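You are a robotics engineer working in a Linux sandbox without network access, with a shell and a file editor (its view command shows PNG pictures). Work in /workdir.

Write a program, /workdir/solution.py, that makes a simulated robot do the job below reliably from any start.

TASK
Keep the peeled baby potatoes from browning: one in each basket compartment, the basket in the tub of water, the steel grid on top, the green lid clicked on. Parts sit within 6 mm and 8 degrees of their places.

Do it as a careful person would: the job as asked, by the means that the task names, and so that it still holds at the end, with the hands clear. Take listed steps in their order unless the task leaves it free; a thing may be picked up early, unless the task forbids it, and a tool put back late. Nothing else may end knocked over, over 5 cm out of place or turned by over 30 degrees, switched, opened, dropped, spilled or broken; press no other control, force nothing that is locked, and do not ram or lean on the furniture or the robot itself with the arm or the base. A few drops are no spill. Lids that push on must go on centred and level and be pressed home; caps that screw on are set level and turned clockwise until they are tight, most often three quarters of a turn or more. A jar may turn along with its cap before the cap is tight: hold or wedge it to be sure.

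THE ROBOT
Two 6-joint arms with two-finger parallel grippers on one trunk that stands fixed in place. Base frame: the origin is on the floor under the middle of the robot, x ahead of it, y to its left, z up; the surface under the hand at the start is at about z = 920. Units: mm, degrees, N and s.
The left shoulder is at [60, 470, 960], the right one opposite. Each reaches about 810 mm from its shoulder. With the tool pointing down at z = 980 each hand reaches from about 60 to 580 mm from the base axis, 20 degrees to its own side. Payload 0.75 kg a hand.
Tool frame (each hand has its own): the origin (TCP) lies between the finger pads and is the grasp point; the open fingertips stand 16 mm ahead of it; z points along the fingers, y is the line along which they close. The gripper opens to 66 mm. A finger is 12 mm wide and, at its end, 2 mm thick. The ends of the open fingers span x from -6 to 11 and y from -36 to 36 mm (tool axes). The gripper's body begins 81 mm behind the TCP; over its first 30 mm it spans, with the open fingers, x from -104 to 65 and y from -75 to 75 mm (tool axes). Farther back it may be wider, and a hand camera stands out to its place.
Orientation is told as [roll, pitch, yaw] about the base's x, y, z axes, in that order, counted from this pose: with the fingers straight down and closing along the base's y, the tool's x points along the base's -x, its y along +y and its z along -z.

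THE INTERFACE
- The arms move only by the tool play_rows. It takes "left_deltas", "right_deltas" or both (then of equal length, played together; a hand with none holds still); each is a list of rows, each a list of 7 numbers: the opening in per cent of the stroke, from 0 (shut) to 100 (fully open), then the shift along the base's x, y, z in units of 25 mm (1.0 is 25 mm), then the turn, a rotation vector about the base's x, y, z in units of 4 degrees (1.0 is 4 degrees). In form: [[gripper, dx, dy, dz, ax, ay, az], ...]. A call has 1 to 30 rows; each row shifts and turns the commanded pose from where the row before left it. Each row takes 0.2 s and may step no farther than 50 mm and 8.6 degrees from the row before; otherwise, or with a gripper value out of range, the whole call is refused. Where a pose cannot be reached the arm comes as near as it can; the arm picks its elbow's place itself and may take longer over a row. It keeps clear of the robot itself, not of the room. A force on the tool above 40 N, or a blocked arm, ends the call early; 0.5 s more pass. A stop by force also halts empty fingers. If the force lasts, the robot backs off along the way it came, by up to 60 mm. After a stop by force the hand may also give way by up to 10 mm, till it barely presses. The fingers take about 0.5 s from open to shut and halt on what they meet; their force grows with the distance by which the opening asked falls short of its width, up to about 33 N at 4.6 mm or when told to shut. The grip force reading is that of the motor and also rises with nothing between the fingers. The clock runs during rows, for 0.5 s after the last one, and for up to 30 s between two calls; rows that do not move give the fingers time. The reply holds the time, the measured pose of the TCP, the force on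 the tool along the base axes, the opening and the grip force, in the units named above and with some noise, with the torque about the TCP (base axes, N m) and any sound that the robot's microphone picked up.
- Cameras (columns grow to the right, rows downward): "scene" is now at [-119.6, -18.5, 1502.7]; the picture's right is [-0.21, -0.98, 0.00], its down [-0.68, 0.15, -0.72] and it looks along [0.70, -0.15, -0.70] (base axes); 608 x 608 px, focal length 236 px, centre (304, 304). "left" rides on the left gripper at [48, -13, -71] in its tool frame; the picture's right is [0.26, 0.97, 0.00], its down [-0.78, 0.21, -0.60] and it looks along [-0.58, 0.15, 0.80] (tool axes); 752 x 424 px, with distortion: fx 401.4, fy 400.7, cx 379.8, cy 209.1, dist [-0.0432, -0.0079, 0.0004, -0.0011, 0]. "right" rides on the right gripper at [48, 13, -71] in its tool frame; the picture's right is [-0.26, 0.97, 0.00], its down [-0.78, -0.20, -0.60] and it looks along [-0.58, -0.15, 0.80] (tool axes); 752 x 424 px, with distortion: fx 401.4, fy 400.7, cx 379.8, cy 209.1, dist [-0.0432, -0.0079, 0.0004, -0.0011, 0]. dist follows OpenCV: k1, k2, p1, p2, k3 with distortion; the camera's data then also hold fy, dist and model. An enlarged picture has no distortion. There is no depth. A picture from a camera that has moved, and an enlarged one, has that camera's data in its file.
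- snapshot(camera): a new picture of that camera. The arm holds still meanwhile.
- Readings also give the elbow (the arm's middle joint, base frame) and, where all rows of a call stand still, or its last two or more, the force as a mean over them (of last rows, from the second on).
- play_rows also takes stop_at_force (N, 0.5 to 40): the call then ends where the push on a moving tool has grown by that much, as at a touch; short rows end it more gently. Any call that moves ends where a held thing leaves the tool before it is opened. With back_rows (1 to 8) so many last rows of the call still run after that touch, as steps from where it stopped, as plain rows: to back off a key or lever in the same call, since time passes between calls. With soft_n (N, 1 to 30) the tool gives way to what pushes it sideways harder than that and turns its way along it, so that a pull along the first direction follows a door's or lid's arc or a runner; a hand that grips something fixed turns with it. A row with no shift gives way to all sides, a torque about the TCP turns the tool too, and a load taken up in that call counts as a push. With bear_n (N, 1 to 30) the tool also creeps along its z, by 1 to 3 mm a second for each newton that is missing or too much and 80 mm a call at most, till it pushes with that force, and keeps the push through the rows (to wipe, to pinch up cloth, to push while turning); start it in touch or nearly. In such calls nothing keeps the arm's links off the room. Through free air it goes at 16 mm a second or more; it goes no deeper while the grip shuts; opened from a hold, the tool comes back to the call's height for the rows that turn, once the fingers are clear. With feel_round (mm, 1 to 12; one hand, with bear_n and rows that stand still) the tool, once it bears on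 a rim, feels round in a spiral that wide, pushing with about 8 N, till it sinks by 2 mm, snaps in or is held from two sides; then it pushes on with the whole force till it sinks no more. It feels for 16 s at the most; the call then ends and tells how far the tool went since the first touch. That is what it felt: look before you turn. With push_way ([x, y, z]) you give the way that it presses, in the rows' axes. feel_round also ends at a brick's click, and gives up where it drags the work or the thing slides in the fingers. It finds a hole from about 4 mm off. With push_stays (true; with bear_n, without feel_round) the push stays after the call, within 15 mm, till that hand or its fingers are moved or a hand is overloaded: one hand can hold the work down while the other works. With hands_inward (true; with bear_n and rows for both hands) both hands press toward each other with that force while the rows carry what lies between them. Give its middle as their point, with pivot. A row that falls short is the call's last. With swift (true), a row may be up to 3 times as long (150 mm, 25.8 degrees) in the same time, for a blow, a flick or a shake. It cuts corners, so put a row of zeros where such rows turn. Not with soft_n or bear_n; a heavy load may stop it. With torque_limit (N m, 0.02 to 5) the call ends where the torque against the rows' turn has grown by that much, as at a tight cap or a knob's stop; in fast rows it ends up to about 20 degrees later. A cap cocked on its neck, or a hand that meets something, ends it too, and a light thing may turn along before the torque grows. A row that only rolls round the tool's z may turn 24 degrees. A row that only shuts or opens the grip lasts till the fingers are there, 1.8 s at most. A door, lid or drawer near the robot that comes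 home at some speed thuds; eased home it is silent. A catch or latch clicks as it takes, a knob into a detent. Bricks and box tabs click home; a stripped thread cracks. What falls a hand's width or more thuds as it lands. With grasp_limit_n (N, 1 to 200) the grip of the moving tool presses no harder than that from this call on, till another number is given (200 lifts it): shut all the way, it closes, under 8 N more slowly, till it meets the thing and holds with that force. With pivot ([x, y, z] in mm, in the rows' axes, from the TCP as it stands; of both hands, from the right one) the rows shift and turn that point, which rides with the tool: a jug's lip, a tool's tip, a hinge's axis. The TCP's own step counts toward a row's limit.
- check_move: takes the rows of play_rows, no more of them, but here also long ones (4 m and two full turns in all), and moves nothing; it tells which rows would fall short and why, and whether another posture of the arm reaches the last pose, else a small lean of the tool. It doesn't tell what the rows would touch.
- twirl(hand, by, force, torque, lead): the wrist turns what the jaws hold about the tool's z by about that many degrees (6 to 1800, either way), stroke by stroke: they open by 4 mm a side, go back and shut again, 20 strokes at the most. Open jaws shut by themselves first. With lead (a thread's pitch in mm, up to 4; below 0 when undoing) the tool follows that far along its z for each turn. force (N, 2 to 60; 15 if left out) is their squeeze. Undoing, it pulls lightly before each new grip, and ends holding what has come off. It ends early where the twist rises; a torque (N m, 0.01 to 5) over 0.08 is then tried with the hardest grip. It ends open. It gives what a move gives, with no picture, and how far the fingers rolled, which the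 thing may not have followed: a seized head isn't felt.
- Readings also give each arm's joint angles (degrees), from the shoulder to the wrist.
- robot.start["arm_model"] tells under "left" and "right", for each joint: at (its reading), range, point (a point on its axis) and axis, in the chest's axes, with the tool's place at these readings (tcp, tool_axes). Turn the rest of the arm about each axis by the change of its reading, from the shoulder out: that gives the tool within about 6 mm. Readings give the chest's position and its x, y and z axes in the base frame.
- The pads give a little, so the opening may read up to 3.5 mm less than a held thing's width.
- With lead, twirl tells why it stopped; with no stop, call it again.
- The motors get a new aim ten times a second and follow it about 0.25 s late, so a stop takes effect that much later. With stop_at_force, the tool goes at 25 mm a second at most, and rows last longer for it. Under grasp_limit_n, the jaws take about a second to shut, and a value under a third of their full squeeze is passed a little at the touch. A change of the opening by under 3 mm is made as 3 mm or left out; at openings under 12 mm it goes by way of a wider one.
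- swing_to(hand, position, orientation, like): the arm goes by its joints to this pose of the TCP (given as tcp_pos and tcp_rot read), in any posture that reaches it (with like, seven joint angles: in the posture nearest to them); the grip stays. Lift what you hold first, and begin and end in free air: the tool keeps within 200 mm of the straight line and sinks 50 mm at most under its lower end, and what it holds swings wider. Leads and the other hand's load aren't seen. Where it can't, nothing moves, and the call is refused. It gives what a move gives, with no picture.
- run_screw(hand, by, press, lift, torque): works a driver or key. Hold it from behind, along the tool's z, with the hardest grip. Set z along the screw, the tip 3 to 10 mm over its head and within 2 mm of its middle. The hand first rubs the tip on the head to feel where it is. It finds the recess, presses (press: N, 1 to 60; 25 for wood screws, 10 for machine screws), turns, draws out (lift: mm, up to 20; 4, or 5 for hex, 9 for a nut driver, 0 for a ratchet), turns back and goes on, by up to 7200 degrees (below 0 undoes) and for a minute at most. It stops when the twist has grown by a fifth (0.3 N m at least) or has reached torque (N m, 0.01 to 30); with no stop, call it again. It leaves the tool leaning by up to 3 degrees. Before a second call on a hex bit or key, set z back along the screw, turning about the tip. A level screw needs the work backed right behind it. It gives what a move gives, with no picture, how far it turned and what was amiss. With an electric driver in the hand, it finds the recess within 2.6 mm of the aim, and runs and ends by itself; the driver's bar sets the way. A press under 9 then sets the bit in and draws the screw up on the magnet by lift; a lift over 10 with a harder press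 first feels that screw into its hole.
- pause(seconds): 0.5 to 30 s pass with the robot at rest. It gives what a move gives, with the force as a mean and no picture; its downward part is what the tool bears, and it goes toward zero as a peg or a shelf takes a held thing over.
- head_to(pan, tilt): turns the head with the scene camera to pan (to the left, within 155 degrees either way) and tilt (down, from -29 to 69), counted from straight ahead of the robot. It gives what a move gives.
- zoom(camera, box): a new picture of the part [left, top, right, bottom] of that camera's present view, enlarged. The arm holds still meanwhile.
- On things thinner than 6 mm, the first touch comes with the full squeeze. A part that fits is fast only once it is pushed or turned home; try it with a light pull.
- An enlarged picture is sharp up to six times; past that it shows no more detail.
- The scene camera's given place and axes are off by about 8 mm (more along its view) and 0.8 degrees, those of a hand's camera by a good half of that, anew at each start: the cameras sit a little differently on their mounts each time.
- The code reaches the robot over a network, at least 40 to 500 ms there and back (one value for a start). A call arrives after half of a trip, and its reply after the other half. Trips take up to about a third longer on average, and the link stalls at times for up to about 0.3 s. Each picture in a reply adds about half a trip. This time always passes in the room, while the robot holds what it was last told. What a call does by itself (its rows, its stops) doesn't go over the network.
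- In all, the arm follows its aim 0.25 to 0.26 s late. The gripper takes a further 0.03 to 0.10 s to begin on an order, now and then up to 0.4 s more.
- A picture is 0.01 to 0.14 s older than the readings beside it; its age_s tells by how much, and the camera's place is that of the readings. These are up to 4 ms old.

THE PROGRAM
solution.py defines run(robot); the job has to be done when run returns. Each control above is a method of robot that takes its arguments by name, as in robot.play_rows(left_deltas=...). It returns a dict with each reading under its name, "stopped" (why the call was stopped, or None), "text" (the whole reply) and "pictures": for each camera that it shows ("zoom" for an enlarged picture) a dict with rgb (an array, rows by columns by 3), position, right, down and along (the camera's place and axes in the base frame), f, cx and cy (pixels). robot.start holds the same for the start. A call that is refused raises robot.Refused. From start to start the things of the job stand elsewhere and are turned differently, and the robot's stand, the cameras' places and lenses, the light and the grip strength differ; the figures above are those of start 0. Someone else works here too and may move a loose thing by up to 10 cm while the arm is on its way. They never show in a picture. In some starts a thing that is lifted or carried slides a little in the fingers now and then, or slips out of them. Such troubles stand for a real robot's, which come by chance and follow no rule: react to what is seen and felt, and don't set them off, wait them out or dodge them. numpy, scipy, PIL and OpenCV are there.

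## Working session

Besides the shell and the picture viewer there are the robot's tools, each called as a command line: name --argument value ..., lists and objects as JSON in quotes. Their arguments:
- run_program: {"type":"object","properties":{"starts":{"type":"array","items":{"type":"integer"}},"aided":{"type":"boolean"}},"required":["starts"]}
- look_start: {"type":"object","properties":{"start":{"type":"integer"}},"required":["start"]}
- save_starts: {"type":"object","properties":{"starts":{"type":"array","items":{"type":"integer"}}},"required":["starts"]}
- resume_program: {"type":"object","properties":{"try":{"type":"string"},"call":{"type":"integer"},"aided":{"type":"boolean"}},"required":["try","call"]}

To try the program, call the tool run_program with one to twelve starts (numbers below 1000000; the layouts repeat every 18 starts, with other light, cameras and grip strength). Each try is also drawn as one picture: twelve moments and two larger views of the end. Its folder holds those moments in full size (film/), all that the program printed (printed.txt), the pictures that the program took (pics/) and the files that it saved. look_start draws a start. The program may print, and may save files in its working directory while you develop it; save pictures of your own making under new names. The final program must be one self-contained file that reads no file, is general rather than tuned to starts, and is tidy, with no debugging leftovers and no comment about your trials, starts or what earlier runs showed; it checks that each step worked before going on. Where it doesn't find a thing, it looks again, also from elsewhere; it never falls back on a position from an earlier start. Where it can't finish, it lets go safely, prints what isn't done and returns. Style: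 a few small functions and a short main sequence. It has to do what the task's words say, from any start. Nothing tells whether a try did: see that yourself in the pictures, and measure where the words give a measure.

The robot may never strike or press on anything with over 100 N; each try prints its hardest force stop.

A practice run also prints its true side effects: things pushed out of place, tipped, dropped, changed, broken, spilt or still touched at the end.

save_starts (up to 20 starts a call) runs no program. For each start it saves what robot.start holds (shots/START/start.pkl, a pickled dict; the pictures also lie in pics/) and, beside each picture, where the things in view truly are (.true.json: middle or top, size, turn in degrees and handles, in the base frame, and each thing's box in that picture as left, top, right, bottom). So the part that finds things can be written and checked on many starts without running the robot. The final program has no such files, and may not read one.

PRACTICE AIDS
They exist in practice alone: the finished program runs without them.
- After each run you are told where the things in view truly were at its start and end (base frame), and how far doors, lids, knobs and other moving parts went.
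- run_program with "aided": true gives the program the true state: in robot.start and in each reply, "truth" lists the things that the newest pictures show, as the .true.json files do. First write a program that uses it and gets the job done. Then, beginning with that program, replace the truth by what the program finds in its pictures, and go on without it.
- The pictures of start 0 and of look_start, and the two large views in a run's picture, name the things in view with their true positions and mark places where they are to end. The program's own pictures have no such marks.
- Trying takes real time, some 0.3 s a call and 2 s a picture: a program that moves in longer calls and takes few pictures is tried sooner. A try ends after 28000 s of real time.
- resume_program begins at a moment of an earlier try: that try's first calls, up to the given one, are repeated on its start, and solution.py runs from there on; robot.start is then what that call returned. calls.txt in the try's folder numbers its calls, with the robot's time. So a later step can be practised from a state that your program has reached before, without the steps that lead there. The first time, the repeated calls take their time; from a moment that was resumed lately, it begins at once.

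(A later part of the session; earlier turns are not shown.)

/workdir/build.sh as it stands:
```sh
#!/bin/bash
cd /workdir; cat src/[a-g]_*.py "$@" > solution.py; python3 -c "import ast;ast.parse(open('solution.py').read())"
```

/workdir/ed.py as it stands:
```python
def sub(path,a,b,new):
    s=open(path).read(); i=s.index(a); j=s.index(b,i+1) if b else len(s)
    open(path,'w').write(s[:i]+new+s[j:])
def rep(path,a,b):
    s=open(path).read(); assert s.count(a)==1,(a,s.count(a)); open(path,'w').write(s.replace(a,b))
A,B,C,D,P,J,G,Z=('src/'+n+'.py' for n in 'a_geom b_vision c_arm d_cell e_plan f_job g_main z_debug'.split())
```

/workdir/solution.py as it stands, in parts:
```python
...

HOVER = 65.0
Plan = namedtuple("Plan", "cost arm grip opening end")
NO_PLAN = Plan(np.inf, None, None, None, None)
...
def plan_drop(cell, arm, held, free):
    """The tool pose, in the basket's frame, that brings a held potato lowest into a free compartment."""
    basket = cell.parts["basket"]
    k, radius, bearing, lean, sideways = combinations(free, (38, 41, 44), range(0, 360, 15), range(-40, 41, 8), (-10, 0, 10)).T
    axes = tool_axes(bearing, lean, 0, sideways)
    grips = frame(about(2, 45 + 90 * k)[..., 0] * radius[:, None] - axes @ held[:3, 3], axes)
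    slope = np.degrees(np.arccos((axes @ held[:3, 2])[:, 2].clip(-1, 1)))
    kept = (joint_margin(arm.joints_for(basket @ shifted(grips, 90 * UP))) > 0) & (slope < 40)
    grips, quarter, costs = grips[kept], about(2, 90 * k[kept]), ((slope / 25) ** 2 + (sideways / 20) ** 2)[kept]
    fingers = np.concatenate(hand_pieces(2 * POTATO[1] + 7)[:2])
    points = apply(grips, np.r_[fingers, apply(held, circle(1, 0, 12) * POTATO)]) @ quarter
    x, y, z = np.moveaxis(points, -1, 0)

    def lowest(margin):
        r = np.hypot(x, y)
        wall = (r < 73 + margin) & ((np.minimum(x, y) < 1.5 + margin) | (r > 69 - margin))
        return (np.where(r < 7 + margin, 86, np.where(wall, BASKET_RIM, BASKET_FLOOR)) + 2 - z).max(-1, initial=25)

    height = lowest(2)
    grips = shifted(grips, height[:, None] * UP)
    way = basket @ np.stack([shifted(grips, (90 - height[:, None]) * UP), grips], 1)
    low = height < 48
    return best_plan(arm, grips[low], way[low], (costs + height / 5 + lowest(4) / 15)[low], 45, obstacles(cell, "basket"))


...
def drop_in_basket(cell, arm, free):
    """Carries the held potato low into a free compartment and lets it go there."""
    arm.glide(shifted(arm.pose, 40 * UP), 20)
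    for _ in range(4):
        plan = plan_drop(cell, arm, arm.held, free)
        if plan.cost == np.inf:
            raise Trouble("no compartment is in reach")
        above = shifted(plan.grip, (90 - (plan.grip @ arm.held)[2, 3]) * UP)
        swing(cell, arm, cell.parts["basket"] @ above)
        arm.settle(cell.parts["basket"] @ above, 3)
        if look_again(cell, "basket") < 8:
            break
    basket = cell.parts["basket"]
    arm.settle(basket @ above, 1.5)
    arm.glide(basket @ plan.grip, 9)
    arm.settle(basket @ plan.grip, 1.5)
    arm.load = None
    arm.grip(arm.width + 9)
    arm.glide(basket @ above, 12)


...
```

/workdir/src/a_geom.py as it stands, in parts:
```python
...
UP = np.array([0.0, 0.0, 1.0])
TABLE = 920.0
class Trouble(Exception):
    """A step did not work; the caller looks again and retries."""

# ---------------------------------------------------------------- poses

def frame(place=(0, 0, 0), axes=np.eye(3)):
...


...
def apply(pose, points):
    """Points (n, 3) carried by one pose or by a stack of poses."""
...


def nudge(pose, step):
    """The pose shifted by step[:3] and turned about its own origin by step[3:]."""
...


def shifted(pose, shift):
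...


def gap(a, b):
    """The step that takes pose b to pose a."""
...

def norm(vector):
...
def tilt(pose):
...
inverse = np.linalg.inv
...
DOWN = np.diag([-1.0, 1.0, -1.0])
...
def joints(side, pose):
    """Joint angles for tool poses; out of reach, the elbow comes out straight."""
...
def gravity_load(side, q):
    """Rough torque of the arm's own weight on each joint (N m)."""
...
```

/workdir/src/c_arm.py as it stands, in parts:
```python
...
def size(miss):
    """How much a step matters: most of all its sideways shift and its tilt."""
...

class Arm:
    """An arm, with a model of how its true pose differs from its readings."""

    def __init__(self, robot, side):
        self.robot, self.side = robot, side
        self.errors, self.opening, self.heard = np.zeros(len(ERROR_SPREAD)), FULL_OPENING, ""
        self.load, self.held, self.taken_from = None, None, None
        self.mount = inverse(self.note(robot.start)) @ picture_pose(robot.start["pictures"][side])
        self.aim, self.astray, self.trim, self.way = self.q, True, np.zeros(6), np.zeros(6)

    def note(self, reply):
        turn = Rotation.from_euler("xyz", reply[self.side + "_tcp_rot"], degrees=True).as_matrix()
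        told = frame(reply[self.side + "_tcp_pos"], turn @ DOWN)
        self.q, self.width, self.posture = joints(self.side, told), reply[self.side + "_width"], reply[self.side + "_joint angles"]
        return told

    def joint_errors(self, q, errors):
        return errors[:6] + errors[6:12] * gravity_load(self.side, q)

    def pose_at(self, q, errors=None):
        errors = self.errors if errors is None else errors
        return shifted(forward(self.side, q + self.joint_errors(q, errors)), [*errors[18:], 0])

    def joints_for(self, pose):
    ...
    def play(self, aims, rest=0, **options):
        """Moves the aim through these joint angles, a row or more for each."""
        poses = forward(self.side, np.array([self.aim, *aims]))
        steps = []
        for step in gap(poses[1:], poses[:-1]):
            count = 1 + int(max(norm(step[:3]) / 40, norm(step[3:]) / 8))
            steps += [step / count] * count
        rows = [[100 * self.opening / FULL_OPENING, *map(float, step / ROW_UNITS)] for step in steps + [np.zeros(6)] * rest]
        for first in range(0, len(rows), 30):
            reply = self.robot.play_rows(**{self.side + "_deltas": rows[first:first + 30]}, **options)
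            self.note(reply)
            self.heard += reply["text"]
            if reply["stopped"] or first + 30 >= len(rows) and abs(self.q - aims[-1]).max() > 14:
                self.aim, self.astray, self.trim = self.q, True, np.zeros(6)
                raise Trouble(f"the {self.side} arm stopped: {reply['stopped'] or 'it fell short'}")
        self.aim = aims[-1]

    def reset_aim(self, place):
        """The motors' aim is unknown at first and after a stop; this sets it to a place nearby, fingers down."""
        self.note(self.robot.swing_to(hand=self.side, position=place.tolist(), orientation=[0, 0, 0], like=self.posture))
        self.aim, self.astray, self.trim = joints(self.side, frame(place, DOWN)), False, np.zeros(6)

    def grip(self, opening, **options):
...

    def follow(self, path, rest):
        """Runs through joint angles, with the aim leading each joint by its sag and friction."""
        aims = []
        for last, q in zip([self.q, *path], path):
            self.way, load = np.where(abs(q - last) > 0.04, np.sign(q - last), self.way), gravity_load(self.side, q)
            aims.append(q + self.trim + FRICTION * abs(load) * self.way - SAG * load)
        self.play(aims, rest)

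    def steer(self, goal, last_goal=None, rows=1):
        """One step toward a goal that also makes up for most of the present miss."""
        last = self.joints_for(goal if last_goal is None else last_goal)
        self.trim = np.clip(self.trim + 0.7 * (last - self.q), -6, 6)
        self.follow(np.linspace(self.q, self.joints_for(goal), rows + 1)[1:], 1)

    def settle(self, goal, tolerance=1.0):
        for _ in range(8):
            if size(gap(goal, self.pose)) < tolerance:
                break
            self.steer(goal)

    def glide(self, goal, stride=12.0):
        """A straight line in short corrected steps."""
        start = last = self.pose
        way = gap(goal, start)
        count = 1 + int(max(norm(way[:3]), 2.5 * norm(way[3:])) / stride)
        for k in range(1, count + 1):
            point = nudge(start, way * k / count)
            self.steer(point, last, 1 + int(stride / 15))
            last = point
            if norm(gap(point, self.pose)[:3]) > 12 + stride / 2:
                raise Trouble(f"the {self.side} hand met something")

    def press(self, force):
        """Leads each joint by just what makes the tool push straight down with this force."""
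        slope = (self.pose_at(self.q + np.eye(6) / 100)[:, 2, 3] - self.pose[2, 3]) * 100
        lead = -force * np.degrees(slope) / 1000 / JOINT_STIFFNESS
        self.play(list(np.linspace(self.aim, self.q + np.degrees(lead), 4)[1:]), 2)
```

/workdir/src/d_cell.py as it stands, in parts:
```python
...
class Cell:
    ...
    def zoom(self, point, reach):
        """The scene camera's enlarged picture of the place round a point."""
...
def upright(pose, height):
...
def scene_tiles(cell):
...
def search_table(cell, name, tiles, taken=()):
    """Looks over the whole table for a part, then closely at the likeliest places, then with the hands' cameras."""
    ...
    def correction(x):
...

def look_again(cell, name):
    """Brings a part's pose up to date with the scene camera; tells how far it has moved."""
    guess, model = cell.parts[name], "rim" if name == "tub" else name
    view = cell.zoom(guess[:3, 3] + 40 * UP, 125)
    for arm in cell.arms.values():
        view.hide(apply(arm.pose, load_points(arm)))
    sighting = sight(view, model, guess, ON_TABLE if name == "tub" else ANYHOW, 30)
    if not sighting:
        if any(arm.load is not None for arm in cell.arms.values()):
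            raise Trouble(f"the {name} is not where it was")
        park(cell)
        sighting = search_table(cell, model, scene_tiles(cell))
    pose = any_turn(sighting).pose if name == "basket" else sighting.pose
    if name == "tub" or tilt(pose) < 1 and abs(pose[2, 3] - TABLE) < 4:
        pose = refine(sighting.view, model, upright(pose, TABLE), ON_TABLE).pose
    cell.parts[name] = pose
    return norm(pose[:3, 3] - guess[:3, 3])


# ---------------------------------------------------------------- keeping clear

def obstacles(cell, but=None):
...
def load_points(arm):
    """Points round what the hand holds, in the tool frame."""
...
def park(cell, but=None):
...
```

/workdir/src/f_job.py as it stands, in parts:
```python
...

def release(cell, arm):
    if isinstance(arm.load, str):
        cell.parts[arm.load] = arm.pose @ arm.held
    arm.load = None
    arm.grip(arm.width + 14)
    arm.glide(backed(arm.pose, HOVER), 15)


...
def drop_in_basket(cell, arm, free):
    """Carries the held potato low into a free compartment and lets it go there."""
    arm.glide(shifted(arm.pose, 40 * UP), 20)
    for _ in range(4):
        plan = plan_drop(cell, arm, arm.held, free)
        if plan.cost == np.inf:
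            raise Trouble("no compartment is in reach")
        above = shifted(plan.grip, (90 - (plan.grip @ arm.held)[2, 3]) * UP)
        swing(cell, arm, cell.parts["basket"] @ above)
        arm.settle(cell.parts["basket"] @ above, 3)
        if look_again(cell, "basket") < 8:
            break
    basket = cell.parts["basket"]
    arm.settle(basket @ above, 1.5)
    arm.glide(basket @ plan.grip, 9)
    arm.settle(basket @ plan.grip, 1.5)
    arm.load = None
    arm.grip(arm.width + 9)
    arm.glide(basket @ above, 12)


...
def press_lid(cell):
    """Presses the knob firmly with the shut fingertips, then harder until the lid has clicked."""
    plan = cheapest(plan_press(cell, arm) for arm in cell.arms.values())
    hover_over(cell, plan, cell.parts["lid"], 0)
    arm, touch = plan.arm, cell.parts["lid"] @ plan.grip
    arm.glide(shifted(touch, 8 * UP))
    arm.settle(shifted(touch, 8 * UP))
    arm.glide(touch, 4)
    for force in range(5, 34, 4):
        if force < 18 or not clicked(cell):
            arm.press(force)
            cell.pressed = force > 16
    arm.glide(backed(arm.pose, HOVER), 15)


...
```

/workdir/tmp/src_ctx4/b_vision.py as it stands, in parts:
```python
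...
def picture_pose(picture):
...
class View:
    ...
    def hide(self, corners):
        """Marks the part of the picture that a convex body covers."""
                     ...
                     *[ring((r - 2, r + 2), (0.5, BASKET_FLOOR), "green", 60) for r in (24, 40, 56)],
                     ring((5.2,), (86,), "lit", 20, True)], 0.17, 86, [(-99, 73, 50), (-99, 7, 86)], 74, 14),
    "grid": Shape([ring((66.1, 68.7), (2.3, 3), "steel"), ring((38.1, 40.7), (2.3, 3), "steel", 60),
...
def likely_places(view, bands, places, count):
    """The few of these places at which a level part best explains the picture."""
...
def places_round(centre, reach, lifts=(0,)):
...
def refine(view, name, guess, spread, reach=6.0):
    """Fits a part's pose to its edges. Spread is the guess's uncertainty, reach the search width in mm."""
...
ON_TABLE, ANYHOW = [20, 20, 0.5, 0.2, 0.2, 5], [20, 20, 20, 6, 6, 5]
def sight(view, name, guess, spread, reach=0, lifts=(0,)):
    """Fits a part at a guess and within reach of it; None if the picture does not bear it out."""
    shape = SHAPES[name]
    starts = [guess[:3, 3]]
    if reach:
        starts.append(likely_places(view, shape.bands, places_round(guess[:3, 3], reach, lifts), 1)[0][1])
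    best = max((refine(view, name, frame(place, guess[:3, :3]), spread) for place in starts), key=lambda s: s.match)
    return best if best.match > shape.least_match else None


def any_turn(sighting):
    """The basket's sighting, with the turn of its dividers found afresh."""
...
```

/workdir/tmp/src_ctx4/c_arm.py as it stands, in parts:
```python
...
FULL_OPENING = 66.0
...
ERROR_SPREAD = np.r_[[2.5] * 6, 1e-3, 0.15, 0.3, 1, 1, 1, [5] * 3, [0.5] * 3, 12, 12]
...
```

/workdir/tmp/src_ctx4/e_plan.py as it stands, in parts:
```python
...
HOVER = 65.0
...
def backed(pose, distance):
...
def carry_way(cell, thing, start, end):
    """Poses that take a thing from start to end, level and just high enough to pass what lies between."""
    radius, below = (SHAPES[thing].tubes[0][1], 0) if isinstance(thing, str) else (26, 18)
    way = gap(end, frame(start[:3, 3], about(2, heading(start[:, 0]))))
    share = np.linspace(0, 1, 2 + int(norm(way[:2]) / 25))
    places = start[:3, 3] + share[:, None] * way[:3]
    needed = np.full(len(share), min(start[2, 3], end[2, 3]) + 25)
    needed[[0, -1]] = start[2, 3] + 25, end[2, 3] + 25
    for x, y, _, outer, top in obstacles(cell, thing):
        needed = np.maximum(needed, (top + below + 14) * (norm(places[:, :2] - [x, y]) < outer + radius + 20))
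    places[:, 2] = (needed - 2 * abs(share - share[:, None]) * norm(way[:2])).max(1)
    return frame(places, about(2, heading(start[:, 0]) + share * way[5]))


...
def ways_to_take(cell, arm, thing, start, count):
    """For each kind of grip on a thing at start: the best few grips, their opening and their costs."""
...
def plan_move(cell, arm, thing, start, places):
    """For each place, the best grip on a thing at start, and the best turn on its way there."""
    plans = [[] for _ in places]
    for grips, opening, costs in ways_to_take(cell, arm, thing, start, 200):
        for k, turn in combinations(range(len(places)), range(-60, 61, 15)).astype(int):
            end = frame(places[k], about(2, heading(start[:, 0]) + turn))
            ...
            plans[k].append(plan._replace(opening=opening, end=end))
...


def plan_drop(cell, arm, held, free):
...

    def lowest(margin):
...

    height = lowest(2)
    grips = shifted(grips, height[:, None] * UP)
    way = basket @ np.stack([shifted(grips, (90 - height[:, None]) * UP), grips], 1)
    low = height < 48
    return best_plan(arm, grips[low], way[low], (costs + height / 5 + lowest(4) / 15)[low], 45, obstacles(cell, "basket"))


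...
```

```bash
cd /workdir; python3 - <<'E'
from ed import *
sub(C,"class Arm:","    def note",'''class Arm:
    """An arm, with a model of how its true pose differs from its readings."""

    def __init__(self, robot, side):
        self.robot, self.side = robot, side
        self.errors, self.opening, self.heard = np.zeros(len(ERROR_SPREAD)), FULL_OPENING, ""
        self.load, self.held, self.taken_from = None, None, None
        self.mount = inverse(self.note(robot.start)) @ picture_pose(robot.start["pictures"][side])
        self.restart(self.q, astray=True)

    def restart(self, aim, astray):
        """Aim is what the motors were told, goal where the joints are meant to be, trim a running correction."""
        self.aim, self.goal, self.trim, self.way, self.astray = aim, self.q, np.zeros(6), np.zeros(6), astray

''')
rep(C,"self.aim, self.astray, self.trim = self.q, True, np.zeros(6)\n","self.restart(self.q, astray=True)\n")
rep(C,"self.aim, self.astray, self.trim = joints(self.side, frame(place, DOWN)), False, np.zeros(6)","self.restart(joints(self.side, frame(place, DOWN)), astray=False)")
sub(C,"    def follow","    def press",'''    def follow(self, path, rest):
        """Runs through joint angles, with the aim leading each joint by its sag and friction."""
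        aims, self.goal = [], path[-1]
        for last, q in zip([self.q, *path], path):
            self.way, load = np.where(abs(q - last) > 0.04, np.sign(q - last), self.way), gravity_load(self.side, q)
            aims.append(q + self.trim + FRICTION * abs(load) * self.way - SAG * load)
        self.play(aims, rest)

    def steer(self, pose, rows=1):
        """One step to a pose that also makes up for most of the last step's miss."""
        self.trim = np.clip(self.trim + 0.7 * (self.goal - self.q), -6, 6)
        self.follow(np.linspace(self.q, self.joints_for(pose), rows + 1)[1:], 1)

    def settle(self, pose, tolerance=1.0):
        for _ in range(8):
            if size(gap(pose, self.pose)) < tolerance:
                break
            self.steer(pose)

    def glide(self, pose, stride=12.0):
        """A straight line in short corrected steps."""
        start = self.pose
        way = gap(pose, start)
        count = 1 + int(max(norm(way[:3]), 2.5 * norm(way[3:])) / stride)
        for k in range(1, count + 1):
            point = nudge(start, way * k / count)
            self.steer(point, 1 + int(stride / 15))
            if norm(gap(point, self.pose)[:3]) > 12 + stride / 2:
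                raise Trouble(f"the {self.side} hand met something")

    def open_by(self, more):
        """Opens the fingers; where walls stop them, which would lift the basket, it does so higher up."""
        opening = min(self.width + more, FULL_OPENING)
        for _ in range(6):
            self.grip(opening)
            if self.width > opening - 1.3:
                return
            self.grip(self.width - 3)
            self.glide(shifted(self.pose, 4 * UP))

''')
rep(J,"""    arm.grip(arm.width + 14)
    arm.glide(backed(arm.pose, HOVER), 15)
""","""    arm.open_by(14)
    withdraw(arm)
""")
rep(J,"def release(cell, arm):",'''def withdraw(arm):
    """Draws the hand back and up."""
    arm.glide(shifted(arm.pose, [*-HOVER * arm.pose[:2, 2], HOVER]), 15)


def release(cell, arm):''')
rep(J,"    arm.grip(arm.width + 9)\n","    arm.open_by(8)\n")
rep(J,"""            cell.pressed = force > 16
    arm.glide(backed(arm.pose, HOVER), 15)
""","""            cell.pressed = force > 16
    withdraw(arm)
""")
rep(B,'0.17, 86,','0.22, 86,')
rep(B,"""        starts.append(likely_places(view, shape.bands, places_round(guess[:3, 3], reach, lifts), 1)[0][1])
""","""        starts += [place for _, place in likely_places(view, shape.bands, places_round(guess[:3, 3], reach, lifts), 2)]
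""")
sub(D,"def look_again","# ------",'''def look_again(cell, name):
    """Brings a part's pose up to date with the scene camera; tells how far it has moved."""
    guess, model = cell.parts[name], "rim" if name == "tub" else name
    view = cell.zoom(guess[:3, 3] + 40 * UP, 125)
    for arm in cell.arms.values():
        view.hide(apply(arm.pose, load_points(arm)))
    falls = np.arange(0, min(TABLE - guess[2, 3], 0) - 4, -8)
    sighting = sight(view, model, guess, ON_TABLE if name == "tub" else ANYHOW, 30, falls)
    if not sighting:
        if any(arm.load is not None for arm in cell.arms.values()):
            raise Trouble(f"the {name} is not where it was")
        park(cell)
        sighting = search_table(cell, model, scene_tiles(cell))
    pose = any_turn(sighting).pose if name == "basket" else sighting.pose
    if name == "tub" or tilt(pose) < 1 and abs(pose[2, 3] - TABLE) < 4:
        pose = refine(sighting.view, model, upright(pose, TABLE), ON_TABLE).pose
    cell.parts[name] = pose
    return norm(pose[:3, 3] - guess[:3, 3])


''')
rep(P,"(top + below + 14)","(top + below + 20)")
rep(P,"ways_to_take(cell, arm, thing, start, 200)","ways_to_take(cell, arm, thing, start, 800 if isinstance(thing, str) else 200)")
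rep(P,"height = lowest(2)","height = lowest(3.5)")
rep(P,"low = height < 48","low = height < 56")
rep(P,"lowest(4) / 15","lowest(5) / 15")
E
time python3 t22.py 'range(18)'
```

```text
0 l1 l2 l1 l3 | l4/L15u>[315. -30. 928.] r0/L15t | r2/L25u | r0/L0t | press r L5 5s
1 l1 l2 r5 r6>[315. -30. 945.] l2 | r4/L50t | r1/L15u | r0/L0t | press r L0 7s
2 l1 l1 l1 l2 | l4/L55t | l5/L45t | r0/L15u | press r L20 2s
3 l1 l1 l1 l1 | l4/L55t | l5/L45t | r0/L15u | press r L20 2s
4 l1 l1 l1 r16>[410.  90. 945.] l2 | l4/L55t | l3/L45t | r1/L30u | press r L30 4s
5 l1 l1 l1 l6 | l1/L35u | l2/L30u | r1/L35u | press l L25 2s
6 l1 l2 r2 l3 | r3/L45t | r1/L20u | r0/L0t | press r L0 2s
7 l1 l1 l1 l2 | l4/L55t | l5/L45t | r0/L15u | press r L20 2s
8 l4 l1 l1 l1 | l2/L40u | l2/L30u | r0/L15u | press r L20 2s
9 l1 l1 l1 l2 | l4/L55t | l5/L45t | r0/L15u | press r L20 2s
10 l1 l1 l1 l2 | l4/L55t | l4/L45t | r0/L15u | press r L20 2s
11 l1 l2 l3 l3 | l4/L20u>[360.   0. 928.] r0/L15u | r2/L25u | r0/L0t | press r L5 3s
12 l1 l2 l2 l2 | l7/L25u>[415.  60. 928.] r3/L45t | l6/L25u>[420.  90. 928.] r2/L40u | r1/L25u | press r L25 4s
13 l1 l1 l2 l1 | l4/L55t | l5/L45t | r0/L15u | press r L20 2s
14 l2 l2 l2 l2 | l4/L55t | l4/L45t | r1/L30u | press r L30 2s
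15 l1 l1 l1 l2 | l7/L55t | r3/L45t | r0/L0t | press r L5 2s
16 l1 l2 l2 l1 | l4/L55t | l5/L45t | r0/L15u | press r L20 2s
17 l1 l1 l1 r21>[325. 100. 945.] l1 | l2/L40u | l2/L30u | r0/L15u | press r L20 4s
real	0m50.789s
user	0m50.280s
sys	0m0.372s
```

```bash
cd /workdir; python3 - <<'E'
from ed import *
rep(P,"HOVER = 65.0\n","HOVER, OVER_POST = 65.0, 106.0\n")
rep(P,"shifted(grips, 90 * UP)","shifted(grips, OVER_POST * UP)")
rep(P,"(90 - height[:, None])","(OVER_POST - height[:, None])")
rep(J,"(90 - (plan.grip @ arm.held)[2, 3])","(OVER_POST - (plan.grip @ arm.held)[2, 3])")
E
time python3 t22.py '[1,4,5,6,11,12,14,17]'; ./build.sh src/z_debug.py; python3 -m pyflakes solution.py
```

```text
1 l1 l2 r5 r6>[315. -30. 945.] l2 | r4/L50t | r1/L15u | r0/L0t | press r L0 7s
4 l1 l1 l2 r16>[410.  90. 945.] l2 | l4/L55t | l3/L45t | r1/L30u | press r L30 5s
5 l1 l1 l1 l6 | l1/L35u | l2/L30u | r1/L35u | press l L25 3s
6 l1 l2 r2 l3 | r3/L45t | r1/L20u | r0/L0t | press r L0 2s
11 l1 l3 l3 l4 | l4/L20u>[360.   0. 928.] r0/L15u | r2/L25u | r0/L0t | press r L5 4s
12 l1 l2 l2 l2 | l7/L25u>[415.  60. 928.] r3/L45t | l6/L25u>[420.  90. 928.] r2/L40u | r1/L25u | press r L25 4s
14 l2 l2 l2 l2 | l4/L55t | l4/L45t | r1/L30u | press r L30 2s
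17 l1 l1 l1 r21>[325. 100. 945.] l1 | l2/L40u | l2/L30u | r0/L15u | press r L20 3s
real	0m29.629s
user	0m29.238s
sys	0m0.209s
python3.13: No module named pyflakes
```

run_program --starts '[86,77]' --aided true

```text
start 86: the program ran to its end; ended at 545 s after 387 calls; force stops 0; side effects: none; picture: runs/012_start86/film.png
truly, at the start (base frame, mm): soaking basket middle [567.0, 322.0, 963.0], turned -89.0 degrees; baby potato middle [445.0, 364.0, 945.0], turned 82.0 degrees; baby potato middle [441.0, 249.0, 945.0], turned -176.0 degrees; baby potato middle [422.0, 192.0, 945.0], turned 180.0 degrees; baby potato middle [428.0, 84.0, 945.0], turned -72.0 degrees; steel sinker grid middle [585.0, 154.0, 934.0], turned -91.0 degrees; soaking tub lid middle [461.0, -268.0, 938.0], turned -135.0 degrees; narrow prep board middle [422.0, 230.0, 924.0], turned -90.0 degrees; glass soaking tub middle [495.0, -40.0, 970.0], turned -90.0 degrees
truly, at the end (base frame, mm): steel sinker grid middle [496.0, -37.0, 990.0], turned -70.0 degrees; soaking tub lid middle [493.0, -38.0, 1032.0], turned -132.0 degrees; narrow prep board middle [422.0, 230.0, 924.0], turned -90.0 degrees
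truly, parts that move: cloth drawer slides from 0 (shut) to 350 (open) mm: 0 at the start, 0 to 0 on the way, 0 at the end
Done: the potatoes are under water, under the grid and the lid.

start 77: the program ran to its end; ended at 550 s after 390 calls; force stops 0; side effects: none; picture: runs/012_start77/film.png
truly, at the start (base frame, mm): soaking basket middle [507.0, 364.0, 963.0], turned -96.0 degrees; baby potato middle [362.0, 247.0, 945.0], turned 0.0 degrees; baby potato middle [349.0, 353.0, 945.0], turned -29.0 degrees; baby potato middle [332.0, 27.0, 936.0], turned -88.0 degrees; baby potato middle [358.0, 140.0, 945.0], turned -19.0 degrees; steel sinker grid middle [513.0, 181.0, 934.0], turned 91.0 degrees; soaking tub lid middle [431.0, -234.0, 938.0], turned 139.0 degrees; narrow prep board middle [361.0, 268.0, 924.0], turned -91.0 degrees; glass soaking tub middle [445.0, 10.0, 970.0], turned -90.0 degrees; measuring jug middle [680.0, 150.0, 992.0], turned -90.0 degrees
truly, at the end (base frame, mm): steel sinker grid middle [445.0, 9.0, 990.0], turned 91.0 degrees; soaking tub lid middle [445.0, 10.0, 1031.0], turned 135.0 degrees; narrow prep board middle [361.0, 268.0, 924.0], turned -91.0 degrees; sponge middle [670.0, 370.0, 936.0]
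truly, parts that move: cloth drawer slides from 0 (shut) to 350 (open) mm: 0 at the start, 0 to 0 on the way, 0 at the end
Done: the potatoes are under water, under the grid and the lid.
```

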